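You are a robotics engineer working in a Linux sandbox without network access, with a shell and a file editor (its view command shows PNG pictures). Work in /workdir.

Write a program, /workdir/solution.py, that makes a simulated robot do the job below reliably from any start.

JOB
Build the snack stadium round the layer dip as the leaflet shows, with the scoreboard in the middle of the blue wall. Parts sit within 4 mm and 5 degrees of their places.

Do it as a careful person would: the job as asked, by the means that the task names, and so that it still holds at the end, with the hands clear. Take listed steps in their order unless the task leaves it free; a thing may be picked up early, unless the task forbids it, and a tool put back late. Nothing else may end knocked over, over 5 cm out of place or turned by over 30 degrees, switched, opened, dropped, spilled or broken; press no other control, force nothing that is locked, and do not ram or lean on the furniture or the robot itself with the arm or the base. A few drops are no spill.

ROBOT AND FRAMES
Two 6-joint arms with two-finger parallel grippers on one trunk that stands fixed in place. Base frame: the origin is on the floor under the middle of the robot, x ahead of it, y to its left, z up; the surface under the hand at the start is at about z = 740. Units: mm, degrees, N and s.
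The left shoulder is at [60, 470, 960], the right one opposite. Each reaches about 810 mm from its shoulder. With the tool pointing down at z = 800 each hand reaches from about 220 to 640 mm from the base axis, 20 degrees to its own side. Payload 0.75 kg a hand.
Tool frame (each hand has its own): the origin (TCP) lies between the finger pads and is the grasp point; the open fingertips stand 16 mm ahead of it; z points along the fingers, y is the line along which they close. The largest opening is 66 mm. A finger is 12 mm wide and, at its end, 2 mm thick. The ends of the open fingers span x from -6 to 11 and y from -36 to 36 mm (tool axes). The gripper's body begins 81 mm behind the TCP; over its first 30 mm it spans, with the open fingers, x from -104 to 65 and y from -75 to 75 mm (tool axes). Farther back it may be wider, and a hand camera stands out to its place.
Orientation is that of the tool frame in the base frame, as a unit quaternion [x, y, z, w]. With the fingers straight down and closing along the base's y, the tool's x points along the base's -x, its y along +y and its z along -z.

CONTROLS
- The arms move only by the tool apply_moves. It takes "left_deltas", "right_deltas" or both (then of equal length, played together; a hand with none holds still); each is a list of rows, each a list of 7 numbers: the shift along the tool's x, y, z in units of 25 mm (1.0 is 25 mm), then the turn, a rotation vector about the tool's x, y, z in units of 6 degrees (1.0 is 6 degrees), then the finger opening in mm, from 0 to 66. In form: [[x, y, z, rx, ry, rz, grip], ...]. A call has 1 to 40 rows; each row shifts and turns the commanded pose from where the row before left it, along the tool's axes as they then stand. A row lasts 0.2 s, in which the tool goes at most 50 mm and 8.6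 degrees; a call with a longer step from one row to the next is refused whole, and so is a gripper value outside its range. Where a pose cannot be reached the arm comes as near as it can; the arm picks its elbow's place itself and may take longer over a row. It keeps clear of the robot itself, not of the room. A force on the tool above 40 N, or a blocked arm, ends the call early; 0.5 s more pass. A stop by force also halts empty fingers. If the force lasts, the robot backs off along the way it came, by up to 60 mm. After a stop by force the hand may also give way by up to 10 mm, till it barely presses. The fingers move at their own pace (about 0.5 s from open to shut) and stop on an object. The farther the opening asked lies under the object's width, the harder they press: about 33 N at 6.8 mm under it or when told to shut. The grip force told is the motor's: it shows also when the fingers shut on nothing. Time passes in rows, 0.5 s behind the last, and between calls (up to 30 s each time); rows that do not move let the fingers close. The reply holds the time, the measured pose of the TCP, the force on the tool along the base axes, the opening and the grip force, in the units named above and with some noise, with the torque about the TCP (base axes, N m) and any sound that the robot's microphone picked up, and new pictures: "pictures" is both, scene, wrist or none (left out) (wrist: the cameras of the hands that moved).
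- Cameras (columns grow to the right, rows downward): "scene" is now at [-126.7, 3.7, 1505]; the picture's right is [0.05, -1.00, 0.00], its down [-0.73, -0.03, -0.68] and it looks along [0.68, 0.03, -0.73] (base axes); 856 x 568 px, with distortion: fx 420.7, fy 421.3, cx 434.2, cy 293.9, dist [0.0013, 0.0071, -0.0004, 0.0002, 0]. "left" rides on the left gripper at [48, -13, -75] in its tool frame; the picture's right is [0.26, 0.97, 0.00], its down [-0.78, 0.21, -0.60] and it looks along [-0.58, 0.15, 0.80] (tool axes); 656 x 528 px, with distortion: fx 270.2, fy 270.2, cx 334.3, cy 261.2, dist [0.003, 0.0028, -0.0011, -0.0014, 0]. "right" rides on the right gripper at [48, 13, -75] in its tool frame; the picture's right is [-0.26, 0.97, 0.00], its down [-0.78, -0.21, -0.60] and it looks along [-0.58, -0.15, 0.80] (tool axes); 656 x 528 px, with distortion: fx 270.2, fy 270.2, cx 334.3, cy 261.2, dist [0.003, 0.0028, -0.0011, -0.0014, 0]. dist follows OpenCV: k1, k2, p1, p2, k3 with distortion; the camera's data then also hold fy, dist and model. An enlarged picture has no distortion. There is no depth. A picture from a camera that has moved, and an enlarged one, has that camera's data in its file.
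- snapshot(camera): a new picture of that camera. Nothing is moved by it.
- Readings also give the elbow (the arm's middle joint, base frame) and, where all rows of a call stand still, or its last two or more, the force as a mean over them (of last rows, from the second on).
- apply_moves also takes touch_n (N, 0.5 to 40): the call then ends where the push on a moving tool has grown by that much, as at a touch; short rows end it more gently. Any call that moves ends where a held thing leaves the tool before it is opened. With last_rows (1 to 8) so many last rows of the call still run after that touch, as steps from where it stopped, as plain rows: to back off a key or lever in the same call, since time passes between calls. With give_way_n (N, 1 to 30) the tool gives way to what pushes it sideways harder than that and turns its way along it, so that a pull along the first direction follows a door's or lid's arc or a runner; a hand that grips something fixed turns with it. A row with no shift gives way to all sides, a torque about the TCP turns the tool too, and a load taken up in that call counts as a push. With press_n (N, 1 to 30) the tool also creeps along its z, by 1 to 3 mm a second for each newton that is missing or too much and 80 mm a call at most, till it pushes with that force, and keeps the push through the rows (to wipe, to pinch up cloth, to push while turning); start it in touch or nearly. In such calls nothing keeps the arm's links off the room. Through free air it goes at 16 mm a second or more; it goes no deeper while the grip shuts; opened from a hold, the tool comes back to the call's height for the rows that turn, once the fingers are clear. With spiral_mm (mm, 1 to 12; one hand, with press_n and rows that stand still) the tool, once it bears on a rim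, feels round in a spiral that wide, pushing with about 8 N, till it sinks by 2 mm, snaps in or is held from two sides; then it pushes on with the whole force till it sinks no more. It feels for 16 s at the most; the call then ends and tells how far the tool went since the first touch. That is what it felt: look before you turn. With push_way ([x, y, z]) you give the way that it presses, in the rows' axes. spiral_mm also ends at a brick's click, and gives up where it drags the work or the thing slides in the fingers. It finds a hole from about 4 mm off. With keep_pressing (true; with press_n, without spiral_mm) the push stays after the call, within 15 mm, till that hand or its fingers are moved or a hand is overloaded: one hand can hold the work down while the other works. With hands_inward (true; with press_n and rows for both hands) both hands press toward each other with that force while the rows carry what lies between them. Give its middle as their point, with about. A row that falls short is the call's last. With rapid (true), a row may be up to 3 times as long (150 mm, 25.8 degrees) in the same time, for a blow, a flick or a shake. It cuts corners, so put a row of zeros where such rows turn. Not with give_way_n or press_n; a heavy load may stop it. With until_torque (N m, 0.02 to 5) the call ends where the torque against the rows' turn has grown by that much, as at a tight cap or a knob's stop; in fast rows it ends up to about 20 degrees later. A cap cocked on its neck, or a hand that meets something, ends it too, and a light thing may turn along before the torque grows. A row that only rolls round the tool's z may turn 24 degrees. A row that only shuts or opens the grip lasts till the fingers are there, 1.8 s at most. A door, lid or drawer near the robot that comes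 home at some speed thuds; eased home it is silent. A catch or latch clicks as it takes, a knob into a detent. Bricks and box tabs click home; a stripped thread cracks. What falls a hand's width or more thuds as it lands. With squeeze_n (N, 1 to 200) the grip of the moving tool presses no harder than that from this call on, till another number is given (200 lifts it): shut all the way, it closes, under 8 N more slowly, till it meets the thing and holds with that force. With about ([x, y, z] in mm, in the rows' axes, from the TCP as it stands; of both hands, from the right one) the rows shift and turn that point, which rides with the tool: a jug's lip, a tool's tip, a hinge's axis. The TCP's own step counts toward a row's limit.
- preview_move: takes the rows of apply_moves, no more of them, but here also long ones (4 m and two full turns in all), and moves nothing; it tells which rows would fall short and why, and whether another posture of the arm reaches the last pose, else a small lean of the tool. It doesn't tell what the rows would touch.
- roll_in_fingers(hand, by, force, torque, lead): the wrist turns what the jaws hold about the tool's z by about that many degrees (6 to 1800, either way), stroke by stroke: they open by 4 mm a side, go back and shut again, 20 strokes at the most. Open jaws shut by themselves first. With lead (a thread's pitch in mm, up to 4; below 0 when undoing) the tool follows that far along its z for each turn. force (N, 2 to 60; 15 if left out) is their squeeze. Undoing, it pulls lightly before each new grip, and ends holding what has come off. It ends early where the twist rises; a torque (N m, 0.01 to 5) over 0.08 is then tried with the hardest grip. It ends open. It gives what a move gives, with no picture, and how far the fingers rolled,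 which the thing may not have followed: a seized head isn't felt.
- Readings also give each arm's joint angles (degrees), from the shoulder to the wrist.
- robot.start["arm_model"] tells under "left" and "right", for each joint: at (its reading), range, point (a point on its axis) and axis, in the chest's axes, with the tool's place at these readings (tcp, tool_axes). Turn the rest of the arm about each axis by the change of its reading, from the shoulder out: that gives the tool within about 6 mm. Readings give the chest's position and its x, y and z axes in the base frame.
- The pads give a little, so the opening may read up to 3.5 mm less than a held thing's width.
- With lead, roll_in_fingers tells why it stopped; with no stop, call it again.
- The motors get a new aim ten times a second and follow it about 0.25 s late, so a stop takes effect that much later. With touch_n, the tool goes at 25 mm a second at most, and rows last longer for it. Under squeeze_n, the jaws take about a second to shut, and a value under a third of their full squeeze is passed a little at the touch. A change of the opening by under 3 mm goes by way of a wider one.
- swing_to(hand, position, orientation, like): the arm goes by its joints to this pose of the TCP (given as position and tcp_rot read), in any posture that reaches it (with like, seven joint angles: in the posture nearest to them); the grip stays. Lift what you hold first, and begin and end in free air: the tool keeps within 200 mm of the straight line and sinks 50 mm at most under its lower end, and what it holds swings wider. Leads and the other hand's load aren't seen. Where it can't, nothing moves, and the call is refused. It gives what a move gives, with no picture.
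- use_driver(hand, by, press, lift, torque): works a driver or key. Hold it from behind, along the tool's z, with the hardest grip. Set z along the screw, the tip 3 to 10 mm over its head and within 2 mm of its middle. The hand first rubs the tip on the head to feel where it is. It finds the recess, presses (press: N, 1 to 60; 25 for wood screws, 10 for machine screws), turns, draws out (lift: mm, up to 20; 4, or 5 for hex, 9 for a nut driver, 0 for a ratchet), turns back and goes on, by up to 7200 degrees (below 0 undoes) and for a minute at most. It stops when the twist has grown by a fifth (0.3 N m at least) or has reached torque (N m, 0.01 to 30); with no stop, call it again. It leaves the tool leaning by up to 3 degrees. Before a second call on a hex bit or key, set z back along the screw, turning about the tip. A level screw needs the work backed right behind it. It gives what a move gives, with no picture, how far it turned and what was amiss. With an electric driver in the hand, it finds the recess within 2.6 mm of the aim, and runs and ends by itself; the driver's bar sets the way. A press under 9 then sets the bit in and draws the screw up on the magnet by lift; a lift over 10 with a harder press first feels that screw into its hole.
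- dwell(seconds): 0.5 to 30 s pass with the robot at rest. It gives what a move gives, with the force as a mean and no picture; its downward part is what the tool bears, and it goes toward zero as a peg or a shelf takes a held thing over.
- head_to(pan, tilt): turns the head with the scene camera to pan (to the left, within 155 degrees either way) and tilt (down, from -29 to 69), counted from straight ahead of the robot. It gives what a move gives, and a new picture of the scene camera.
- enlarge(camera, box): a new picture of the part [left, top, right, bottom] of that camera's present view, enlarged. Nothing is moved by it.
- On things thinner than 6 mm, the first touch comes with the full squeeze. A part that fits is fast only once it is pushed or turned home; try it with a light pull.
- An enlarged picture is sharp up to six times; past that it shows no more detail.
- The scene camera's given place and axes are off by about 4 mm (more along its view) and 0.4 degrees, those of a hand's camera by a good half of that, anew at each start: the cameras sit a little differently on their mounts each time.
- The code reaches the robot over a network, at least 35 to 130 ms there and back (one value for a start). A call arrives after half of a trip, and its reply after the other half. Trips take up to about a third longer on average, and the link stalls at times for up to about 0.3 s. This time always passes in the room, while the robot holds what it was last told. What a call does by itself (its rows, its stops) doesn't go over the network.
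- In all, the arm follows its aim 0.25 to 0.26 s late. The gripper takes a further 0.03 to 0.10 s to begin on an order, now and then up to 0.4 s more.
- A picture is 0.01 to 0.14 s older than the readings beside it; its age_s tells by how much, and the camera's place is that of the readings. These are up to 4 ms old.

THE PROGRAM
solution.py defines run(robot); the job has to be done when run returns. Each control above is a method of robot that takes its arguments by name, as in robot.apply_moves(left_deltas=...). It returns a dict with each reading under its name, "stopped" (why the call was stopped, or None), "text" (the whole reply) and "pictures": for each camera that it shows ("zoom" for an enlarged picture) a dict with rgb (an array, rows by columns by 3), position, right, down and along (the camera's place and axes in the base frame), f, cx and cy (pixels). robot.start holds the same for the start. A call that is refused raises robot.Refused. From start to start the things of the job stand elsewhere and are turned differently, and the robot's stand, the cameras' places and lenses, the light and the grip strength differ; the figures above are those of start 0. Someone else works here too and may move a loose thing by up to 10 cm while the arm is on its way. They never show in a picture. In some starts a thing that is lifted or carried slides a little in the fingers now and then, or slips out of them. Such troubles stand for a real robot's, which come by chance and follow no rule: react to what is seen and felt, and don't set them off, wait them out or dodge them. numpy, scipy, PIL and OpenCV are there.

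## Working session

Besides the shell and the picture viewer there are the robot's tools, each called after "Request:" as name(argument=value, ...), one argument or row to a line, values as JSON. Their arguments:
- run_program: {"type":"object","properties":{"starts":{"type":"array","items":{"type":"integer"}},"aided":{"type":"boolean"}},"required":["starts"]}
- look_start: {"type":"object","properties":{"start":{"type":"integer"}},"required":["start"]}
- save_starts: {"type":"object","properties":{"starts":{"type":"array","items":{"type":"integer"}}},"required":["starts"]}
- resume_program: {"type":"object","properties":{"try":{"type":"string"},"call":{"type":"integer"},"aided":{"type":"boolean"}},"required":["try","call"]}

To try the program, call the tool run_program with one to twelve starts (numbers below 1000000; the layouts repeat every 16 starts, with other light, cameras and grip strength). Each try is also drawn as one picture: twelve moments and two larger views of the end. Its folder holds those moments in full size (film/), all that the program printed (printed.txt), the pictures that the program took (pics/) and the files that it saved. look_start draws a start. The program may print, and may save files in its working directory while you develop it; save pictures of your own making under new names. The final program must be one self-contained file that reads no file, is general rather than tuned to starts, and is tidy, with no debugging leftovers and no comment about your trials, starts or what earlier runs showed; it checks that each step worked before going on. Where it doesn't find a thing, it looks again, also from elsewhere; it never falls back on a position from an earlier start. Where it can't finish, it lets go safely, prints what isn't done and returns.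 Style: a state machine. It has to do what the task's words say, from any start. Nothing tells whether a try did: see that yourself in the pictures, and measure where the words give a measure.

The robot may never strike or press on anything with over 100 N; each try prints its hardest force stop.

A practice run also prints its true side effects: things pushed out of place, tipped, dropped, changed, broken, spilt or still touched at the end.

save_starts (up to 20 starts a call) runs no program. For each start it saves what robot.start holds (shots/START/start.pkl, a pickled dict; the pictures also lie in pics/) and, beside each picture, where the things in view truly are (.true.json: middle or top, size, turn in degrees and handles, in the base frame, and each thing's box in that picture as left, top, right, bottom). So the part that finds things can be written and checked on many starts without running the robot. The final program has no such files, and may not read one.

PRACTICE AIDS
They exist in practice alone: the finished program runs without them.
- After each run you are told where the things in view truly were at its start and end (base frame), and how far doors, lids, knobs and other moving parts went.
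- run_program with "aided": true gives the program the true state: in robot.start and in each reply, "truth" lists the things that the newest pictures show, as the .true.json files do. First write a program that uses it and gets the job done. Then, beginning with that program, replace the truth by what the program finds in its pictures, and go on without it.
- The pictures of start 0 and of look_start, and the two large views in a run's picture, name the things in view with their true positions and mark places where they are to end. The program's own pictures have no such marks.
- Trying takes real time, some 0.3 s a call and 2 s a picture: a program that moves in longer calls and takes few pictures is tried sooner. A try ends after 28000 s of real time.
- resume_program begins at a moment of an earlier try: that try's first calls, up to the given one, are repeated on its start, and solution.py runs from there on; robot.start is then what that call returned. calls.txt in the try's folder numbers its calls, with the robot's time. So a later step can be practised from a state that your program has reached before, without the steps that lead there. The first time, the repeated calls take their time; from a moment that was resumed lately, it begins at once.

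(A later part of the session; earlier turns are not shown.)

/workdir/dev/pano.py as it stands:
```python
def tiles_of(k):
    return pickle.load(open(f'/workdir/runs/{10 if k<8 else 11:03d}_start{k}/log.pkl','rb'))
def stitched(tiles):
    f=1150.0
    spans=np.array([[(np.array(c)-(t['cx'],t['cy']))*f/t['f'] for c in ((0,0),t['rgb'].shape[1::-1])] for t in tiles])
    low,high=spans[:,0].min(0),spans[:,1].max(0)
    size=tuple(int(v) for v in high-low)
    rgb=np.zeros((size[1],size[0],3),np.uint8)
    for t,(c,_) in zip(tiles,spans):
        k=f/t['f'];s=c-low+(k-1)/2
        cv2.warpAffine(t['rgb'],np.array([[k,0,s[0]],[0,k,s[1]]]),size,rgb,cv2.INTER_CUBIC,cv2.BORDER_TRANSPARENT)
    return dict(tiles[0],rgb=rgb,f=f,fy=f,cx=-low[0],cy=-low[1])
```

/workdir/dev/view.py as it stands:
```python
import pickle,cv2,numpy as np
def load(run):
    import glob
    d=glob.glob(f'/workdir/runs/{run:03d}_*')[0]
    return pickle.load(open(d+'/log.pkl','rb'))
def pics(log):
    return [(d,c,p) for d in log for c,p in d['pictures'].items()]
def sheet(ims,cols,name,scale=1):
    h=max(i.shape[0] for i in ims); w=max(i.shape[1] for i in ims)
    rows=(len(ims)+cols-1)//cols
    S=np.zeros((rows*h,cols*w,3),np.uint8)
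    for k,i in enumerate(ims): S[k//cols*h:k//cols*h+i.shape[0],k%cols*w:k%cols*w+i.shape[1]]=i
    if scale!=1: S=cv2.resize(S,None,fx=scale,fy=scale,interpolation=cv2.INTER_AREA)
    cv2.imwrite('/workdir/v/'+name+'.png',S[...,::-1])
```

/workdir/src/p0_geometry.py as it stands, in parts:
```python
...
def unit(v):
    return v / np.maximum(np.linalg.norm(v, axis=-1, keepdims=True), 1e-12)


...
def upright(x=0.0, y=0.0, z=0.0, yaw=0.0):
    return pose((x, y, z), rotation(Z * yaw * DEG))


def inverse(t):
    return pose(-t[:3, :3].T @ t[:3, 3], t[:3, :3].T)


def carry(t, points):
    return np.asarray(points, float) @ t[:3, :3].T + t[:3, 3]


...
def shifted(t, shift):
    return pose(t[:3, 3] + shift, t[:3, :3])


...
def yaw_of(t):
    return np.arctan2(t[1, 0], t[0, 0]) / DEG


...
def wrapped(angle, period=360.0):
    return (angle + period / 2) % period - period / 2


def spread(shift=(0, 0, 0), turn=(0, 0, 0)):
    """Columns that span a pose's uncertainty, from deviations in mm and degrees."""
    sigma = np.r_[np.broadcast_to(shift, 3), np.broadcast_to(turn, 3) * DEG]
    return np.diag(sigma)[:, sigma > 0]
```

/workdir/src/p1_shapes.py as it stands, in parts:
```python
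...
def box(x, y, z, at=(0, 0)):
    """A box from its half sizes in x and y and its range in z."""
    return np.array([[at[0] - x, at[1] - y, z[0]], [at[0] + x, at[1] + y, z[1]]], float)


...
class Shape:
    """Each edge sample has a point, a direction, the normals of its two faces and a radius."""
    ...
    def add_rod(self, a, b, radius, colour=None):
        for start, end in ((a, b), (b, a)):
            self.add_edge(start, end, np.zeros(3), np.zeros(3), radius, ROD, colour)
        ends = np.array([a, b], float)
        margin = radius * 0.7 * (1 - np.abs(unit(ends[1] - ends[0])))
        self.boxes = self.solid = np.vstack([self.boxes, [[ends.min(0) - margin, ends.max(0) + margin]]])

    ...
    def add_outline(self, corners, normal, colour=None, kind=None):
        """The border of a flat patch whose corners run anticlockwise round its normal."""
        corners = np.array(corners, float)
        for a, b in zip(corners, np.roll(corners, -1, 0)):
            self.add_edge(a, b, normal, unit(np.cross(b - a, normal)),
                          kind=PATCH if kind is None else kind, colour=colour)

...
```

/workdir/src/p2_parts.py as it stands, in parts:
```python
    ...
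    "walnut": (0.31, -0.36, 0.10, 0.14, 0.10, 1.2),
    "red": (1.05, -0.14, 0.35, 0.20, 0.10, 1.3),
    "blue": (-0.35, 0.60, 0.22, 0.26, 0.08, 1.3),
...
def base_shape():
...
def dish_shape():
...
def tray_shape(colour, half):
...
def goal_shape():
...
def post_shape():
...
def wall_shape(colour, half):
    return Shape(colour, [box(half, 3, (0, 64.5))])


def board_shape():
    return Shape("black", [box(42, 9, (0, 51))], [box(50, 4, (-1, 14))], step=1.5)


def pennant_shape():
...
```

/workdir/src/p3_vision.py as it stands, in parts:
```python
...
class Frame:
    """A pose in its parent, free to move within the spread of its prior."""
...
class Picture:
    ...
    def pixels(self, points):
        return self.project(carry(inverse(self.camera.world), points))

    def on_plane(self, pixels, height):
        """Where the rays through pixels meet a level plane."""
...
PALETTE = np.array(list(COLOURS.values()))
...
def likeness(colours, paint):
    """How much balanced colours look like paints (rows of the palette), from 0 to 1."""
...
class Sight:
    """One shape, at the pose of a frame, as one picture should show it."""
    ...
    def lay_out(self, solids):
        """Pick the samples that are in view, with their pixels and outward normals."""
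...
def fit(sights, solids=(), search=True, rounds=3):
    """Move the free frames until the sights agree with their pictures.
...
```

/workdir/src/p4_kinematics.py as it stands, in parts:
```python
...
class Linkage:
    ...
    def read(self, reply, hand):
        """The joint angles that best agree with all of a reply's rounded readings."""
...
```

View /workdir/v/a.png

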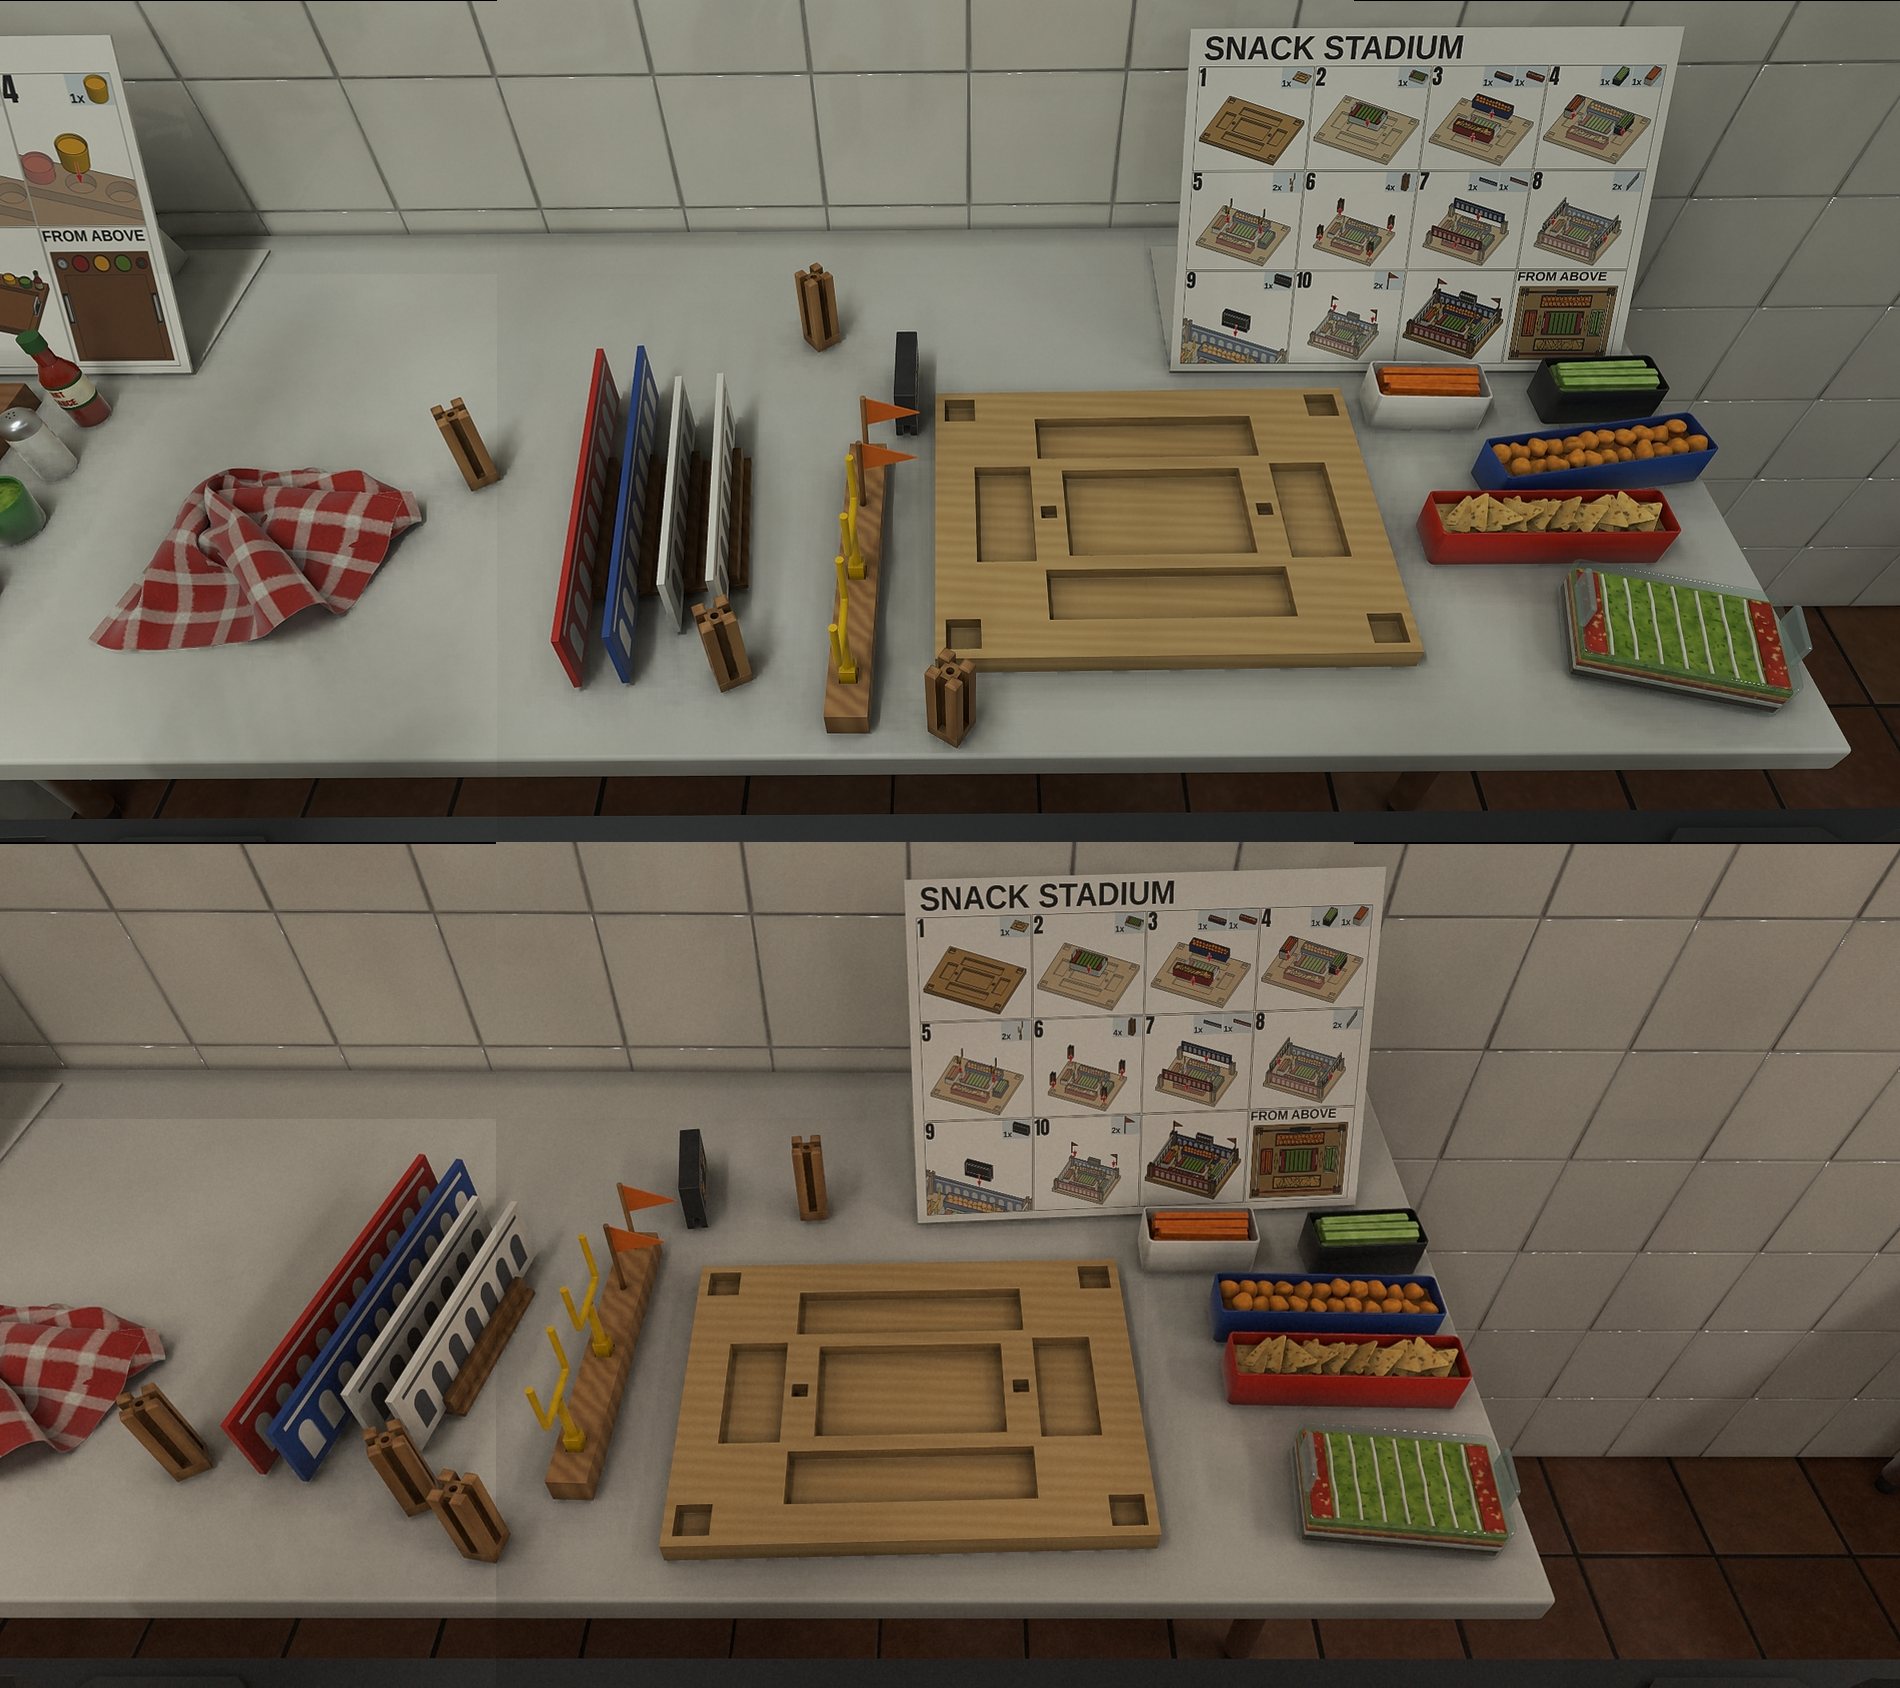

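```bash
cd /workdir/dev; python3 - <<'EOF'
from lib import *
exec(open('pano.py').read())
d=tiles_of(4);p=Picture(stitched(d['tiles']))
B=base_shape();p.camera=Frame(p.told,spread(5,.5));s=Sight(p,B,Frame(upright(480,-160,740,-89)),most=900);fit([s],rounds=4);print(s.agreement)
P=lambda u,v,z:p.on_plane(np.array([u+150,v],float),z)
print('leaflet',P(1171,370,742),P(1621,368,742))
for z in (980,1000,1020,1040): a,b=P(1191,28,z),P(1683,27,z);print(z,a,b,np.linalg.norm(a-b))
print('holder',P(824,732,740),P(868,733,740))
for z in (756,758,760,762): print(z,P(825,716,z),P(868,717,z),P(886,444,z))
print('rack',P(748,588,740),P(752,470,745),P(594,598,740))
print('table',P(0,766,740),P(1850,748,740),P(500,236,740))
for z in (800,833,860): print('plate',z,P(500,818,z),P(1400,810,z))
ims=[p.rgb[330:760,660:1130]]
for k in (10,13):
    q=Picture(stitched(tiles_of(k)['tiles']));u,v=q.pixels(np.array([480,300,770.])).astype(int);ims.append(q.rgb[v-215:v+215,u-235:u+235])
cv2.imwrite('/workdir/v/a.png',cv2.resize(np.hstack(ims)[...,::-1],None,fx=1.4,fy=1.4,interpolation=cv2.INTER_CUBIC)*1)
EOF
```

```text
0.9920115874712916
leaflet [ 668.41 -196.16  742.  ] [ 669.73 -622.44  742.  ]
980 [ 863.19 -204.44  980.  ] [ 859.94 -644.04  980.  ] 439.61711816520574
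1000 [ 825.16 -196.77 1000.  ] [ 822.03 -619.57 1000.  ] 422.8167238313709
1020 [ 787.13 -189.09 1020.  ] [ 784.13 -595.1  1020.  ] 406.01632949753605
1040 [ 749.09 -181.42 1040.  ] [ 746.22 -570.63 1040.  ] 389.21593516370103
holder [284.06 104.13 740.  ] [283.28  71.4  740.  ]
756 [288.45 102.19 756.  ] [287.66  70.55 756.  ] [560.09  69.78 756.  ]
758 [287.32 101.9  758.  ] [286.54  70.36 758.  ] [558.24  69.58 758.  ]
760 [286.2  101.62 760.  ] [285.42  70.16 760.  ] [556.38  69.39 760.  ]
762 [285.07 101.34 762.  ] [284.29  69.96 762.  ] [554.53  69.19 762.  ]
rack [415.18 176.77 740.  ] [539.31 187.75 745.  ] [405.24 300.83 740.  ]
table [255.38 705.95 740.  ] [ 272.15 -644.76  740.  ] [881.56 502.49 740.  ]
plate 800 [188.56 301.76 800.  ] [ 195.41 -283.04  800.  ]
plate 833 [173.52 287.43 833.  ] [ 180.05 -269.93  833.  ]
plate 860 [161.22 275.7  860.  ] [ 167.48 -259.21  860.  ]
```

View /workdir/v/a.png

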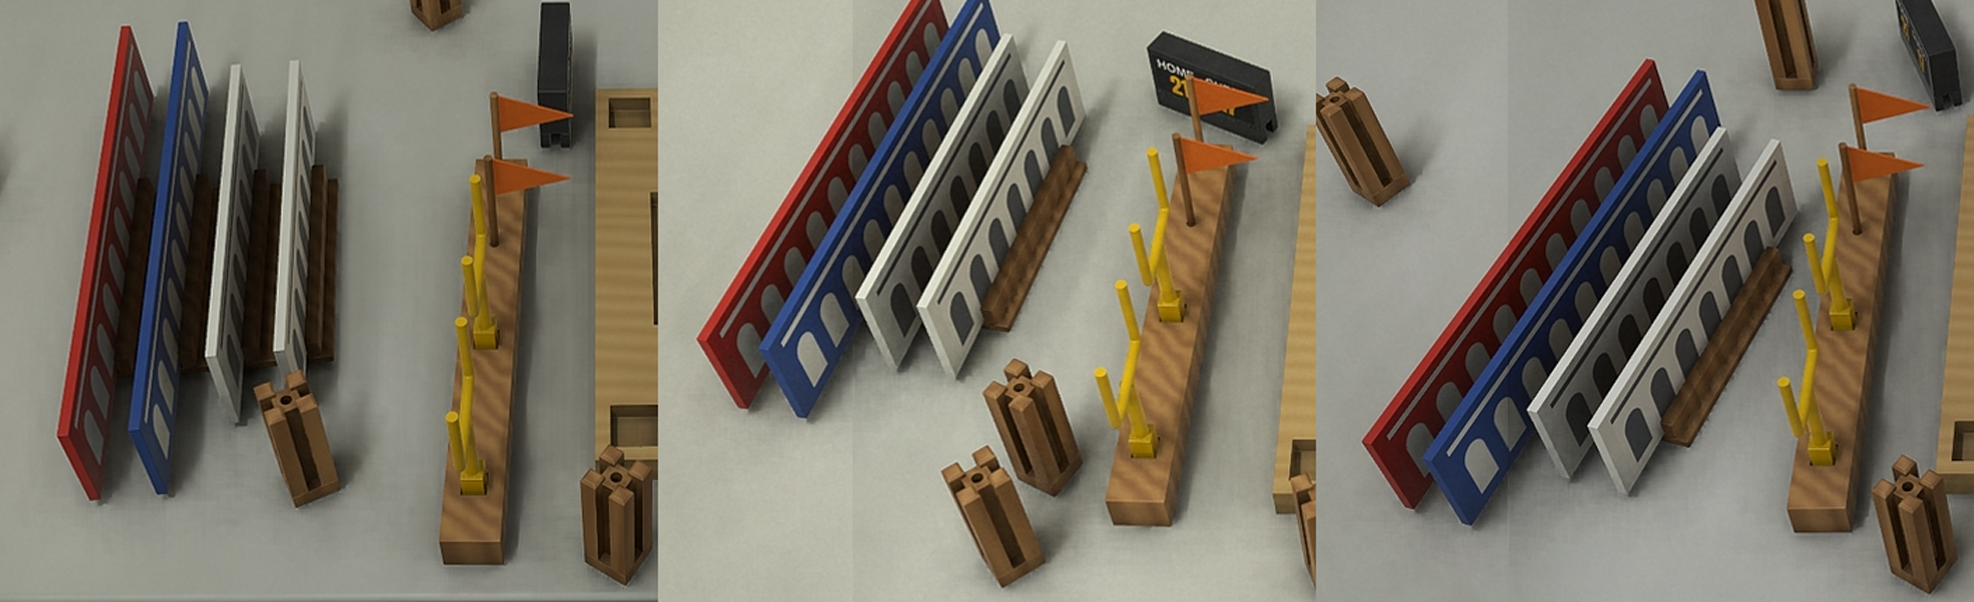

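```bash
cd /workdir; cat >> src/p2_parts.py <<'EOF'

def holder_shape():
    return Shape("teak", [box(135, 16, (0, 24))], step=4.0)


def leaflet_shape():
    shape = Shape("white", step=8.0)
    top, normal = np.array([0, 162, 255]), unit(np.array([0, -255, 162]))
    shape.add_outline([(-212, 0, 2), (212, 0, 2), top + (212, 0, 2), top + (-212, 0, 2)], normal)
    for x in (-203, -101.5, 0, 101.5, 203):
        shape.add_rod((x, 0, 2) + 0.04 * top, (x, 0, 2) + 0.88 * top, 0.0, "cream")
    shape.boxes = np.array([box(212, 1, (0, 1))])
    shape.solid = np.array([box(214, 110 - 13.5 * k, (0, 43 * k + 43), (0, 110 + 13.5 * k)) for k in range(6)])
    return shape


EOF
python3 - <<'EOF'
s=open('/workdir/src/p2_parts.py').read()
s=s.replace('''    "red": (1.05''','''    "teak": (0.33, -0.42, 0.10, 0.14, 0.15, 1.4),
    "red": (1.05''')
open('/workdir/src/p2_parts.py','w').write(s)
EOF
cat > src/p3b_search.py <<'EOF'
# ---------------------------------------------------------------------------
# Search: find a shape anywhere on the table
# ---------------------------------------------------------------------------

TABLE = 740.0
TABLE_AREA = np.array([[230.0, -700.0], [850.0, 740.0]])


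class Finder:
    """Maps of a picture's edges, by their direction and the colour on their inner side."""

    CELL, WAYS, ZONE, STRIDE = 3, 16, 210.0, 5.0

    def __init__(self, picture):
        self.picture = picture
        image = cv2.GaussianBlur(picture.image, (0, 0), 0.7)
        dx, dy = (cv2.Sobel(image, cv2.CV_32F, *order, scale=0.25) for order in ((1, 0), (0, 1)))
        xx, yy, xy = (cv2.transform(a, np.ones((1, 3))) for a in (dx * dx, dy * dy, dx * dy))
        contrast = np.sqrt(xx + yy) / (image.max(2) + 40)
        rows, columns = np.nonzero((contrast > 0.05) & (contrast > 0.6 * cv2.dilate(contrast, np.ones((3, 3)))))
        angle = 0.5 * np.arctan2(2 * xy, xx - yy)[rows, columns]
        self.angle = np.r_[angle, angle + np.pi]
        self.strength = np.tile(1 / (1 + (0.05 / contrast[rows, columns]) ** 2), 2)
        self.pixels = np.tile(np.column_stack([columns, rows]), (2, 1))
        step = np.rint(2.2 * np.column_stack([np.cos(self.angle), np.sin(self.angle)])).astype(int)
        self.inner, self.outer = (picture.image[tuple(np.clip(self.pixels + s * step, 0, picture.size - 1).T[::-1])]
                                  for s in (-1, 1))
        self.size = picture.size // self.CELL + 1
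        self.maps = np.zeros((len(PALETTE), self.WAYS, *self.size[::-1]), np.uint8)

    def prepare(self, paint):
        if self.maps[paint].any():
            return
        merit = self.strength * likeness(self.inner, PALETTE[paint]) * (1 - 0.4 * likeness(self.outer, PALETTE[paint]))
        order = np.argsort(merit)[-np.count_nonzero(merit > 0.05) - 1:]
        columns, rows = (self.pixels[order] // self.CELL).T
        for lead in (0.25, 0.75):
            layer = np.zeros_like(self.maps[paint])
            way = np.floor(self.angle[order] * self.WAYS / (2 * np.pi) + lead).astype(int) % self.WAYS
            layer[way, rows, columns] = 255 * merit[order]
            self.maps[paint] = np.maximum(self.maps[paint], layer)
        for layer in self.maps[paint]:
            layer[:] = np.maximum(layer, 0.85 * cv2.dilate(layer, np.ones((3, 3))))

    def guesses(self, shape, rest, period, most, area=TABLE_AREA):
        """The likeliest poses of a shape that rests in one way, best first, each with a score."""
        for paint in set(shape.paint):
            self.prepare(paint)
        size = np.ptp(carry(rest, shape.corners)[:, :2], axis=0).max()
        yaws = np.linspace(0, period, int(period / np.clip(700 / size, 2.5, 15)), endpoint=False)
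        steps = np.arange(-self.ZONE / 2, self.ZONE / 2, self.STRIDE)
        shifts = np.array([(x, y, 0) for x in steps for y in steps], np.float32)
        into, found = inverse(self.picture.camera.world), []
        for x, y in itertools.product(*(np.arange(low + self.ZONE / 2, high + self.ZONE / 2, self.ZONE) for low, high in area.T)):
            for yaw in yaws:
                place = upright(x, y, TABLE, yaw) @ rest
                sight = Sight(self.picture, shape, Frame(place), most=50)
                sight.lay_out([])
                if sight.count < 15:
                    continue
                points = carry(into, sight.points).astype(np.float32).T[..., None] \
                    + (into[:3, :3] @ shifts.T).astype(np.float32)[:, None]
                columns, rows = (np.clip((points[k] / points[2] * float(self.picture.focal[k]) + float(self.picture.centre[k]))
                                         / self.CELL, 0, self.size[k] - 1).astype(np.int32) for k in (0, 1))
                ways = np.rint(np.arctan2(*sight.normal.T[::-1]) * self.WAYS / (2 * np.pi)).astype(int) % self.WAYS
                layers = (shape.paint[sight.index] * self.WAYS + ways) * self.size[1]
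                scores = self.maps.ravel()[(layers[:, None] + rows) * self.size[0] + columns].mean(0) / 255
                if scores.max() < 0.06:
                    break
                grid = scores.reshape(len(steps), -1)
                for k in np.flatnonzero((grid == cv2.dilate(grid, np.ones((7, 7)))) & (grid > 0.15)):
                    found.append((scores[k], shifted(place, shifts[k]), yaw))
        kept = []
        for score, place, yaw in sorted(found, key=lambda entry: -entry[0]):
            if len(kept) == most:
                break
            if not any(np.linalg.norm(place[:2, 3] - other[:2, 3]) < 14 and abs(wrapped(yaw - turn, period)) < 25
                       for _, other, turn in kept):
                kept.append((score, place, yaw))
        return [entry[:2] for entry in kept]


EOF
sed -i '/^TABLE = 740.0/d' src/p6_world.py
cd dev; cat > c1.py <<'EOF'
from lib import *
exec(open('pano.py').read())
import json
K=[('stadium base',base_shape(),0,180,1),('holder',holder_shape(),0,180,1),('leaflet',leaflet_shape(),0,360,1),('layer dip dish',dish_shape(),0,180,1),('red snack tray',tray_shape('red',95),0,180,1),('blue snack tray',tray_shape('blue',95),0,180,1),('white snack tray',tray_shape('white',50),0,180,1),('black snack tray',tray_shape('black',50),0,180,1),('goal post',goal_shape(),5,180,2),('orange pennant',pennant_shape(),4,360,2),('corner post',post_shape(),0,90,4),('white stadium wall',wall_shape('white',112),6,180,2),('blue stadium wall',wall_shape('blue',155),6,180,1),('red stadium wall',wall_shape('red',155),6,180,1),('board',board_shape(),0,180,1)]
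for k in map(int,sys.argv[1:]):
    d=tiles_of(k);p=Picture(stitched(d['tiles']));t=time.time();F=Finder(p);print('finder',time.time()-t,len(F.angle))
    for n,sh,z,per,cnt in K:
        t=time.time();G=F.guesses(sh,upright(z=z),per,cnt+3);t=time.time()-t;out=[]
        for sc,pl in G:
            s=Sight(p,sh,Frame(pl,spread((4,4,2),(.3,.3,4))),most=200);fit([s]);w=s.frame.world
            out.append(f'{sc:.2f}/{s.agreement:.2f}({w[0,3]:.0f},{w[1,3]:.0f},{yaw_of(w):.0f})')
        print(n,round(t,1),*out)
EOF
python3 c1.py 4
```

```text
finder 0.3576774597167969 611026
stadium base 3.1 0.52/0.99(481,-167,91) 0.35/1.00(482,-167,91) 0.35/0.40(436,-167,91) 0.35/0.47(457,-167,91)
holder 2.7 0.70/0.66(420,79,-1) 0.62/0.55(443,79,179) 0.61/0.53(390,79,-1) 0.54/0.54(369,80,179)
leaflet 7.6 0.58/0.80(681,-417,-93) 0.55/0.79(682,-418,-93) 0.53/0.59(338,-75,91) 0.52/0.63(720,-430,-95)
layer dip dish 2.6 0.82/0.89(355,-545,76) 0.54/0.56(349,-580,76) 0.40/0.44(689,-533,76) 0.40/0.48(368,-497,76)
red snack tray 1.2 0.77/0.80(462,-483,90) 0.51/0.40(458,335,5) 0.50/0.40(566,345,5) 0.49/0.41(511,340,5)
blue snack tray 0.7 0.74/0.58(537,-550,99) 0.51/0.40(476,299,5) 0.50/0.42(532,304,6) 0.49/0.41(580,308,5)
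white snack tray 1.2 0.72/0.71(618,-426,88) 0.63/0.59(667,-255,91) 0.63/0.67(832,-515,150) 0.62/0.67(832,-630,145)
black snack tray 1.3 0.88/0.70(624,-584,92) 0.65/0.38(498,214,6) 0.61/0.38(442,208,6) 0.58/0.57(428,247,8)
goal post 0.7 0.70/0.78(419,81,90) 0.68/0.76(324,81,90) 0.60/0.55(439,82,95) 0.51/0.48(388,81,84) 0.50/0.56(473,84,98)
orange pennant 1.6 0.75/0.75(481,80,-89) 0.72/0.69(533,77,-91) 0.69/0.70(694,144,-164) 0.67/0.74(522,421,-131) 0.66/0.65(327,175,-153)
corner post 0.3 0.84/0.93(714,132,38) 0.83/0.96(537,418,32) 0.79/0.93(337,173,28) 0.77/0.67(714,127,7) 0.74/0.63(715,132,48) 0.70/0.92(291,4,57) 0.68/0.68(711,135,7)
white stadium wall 2.9 0.69/0.81(481,230,5) 0.62/0.67(456,20,1) 0.62/0.64(427,190,5) 0.61/0.66(500,232,5) 0.61/0.80(484,195,5)
blue stadium wall 1.0 0.54/0.77(478,266,5) 0.45/0.54(391,257,5) 0.45/0.58(419,260,5) 0.42/0.65(492,267,5)
red stadium wall 2.2 0.60/0.89(475,301,6) 0.50/0.66(427,296,5) 0.49/0.59(400,293,5) 0.49/0.68(504,303,5)
board 0.7 0.82/0.85(626,46,0) 0.61/0.60(648,46,-1) 0.59/0.55(551,246,6) 0.56/0.62(540,281,6)
```

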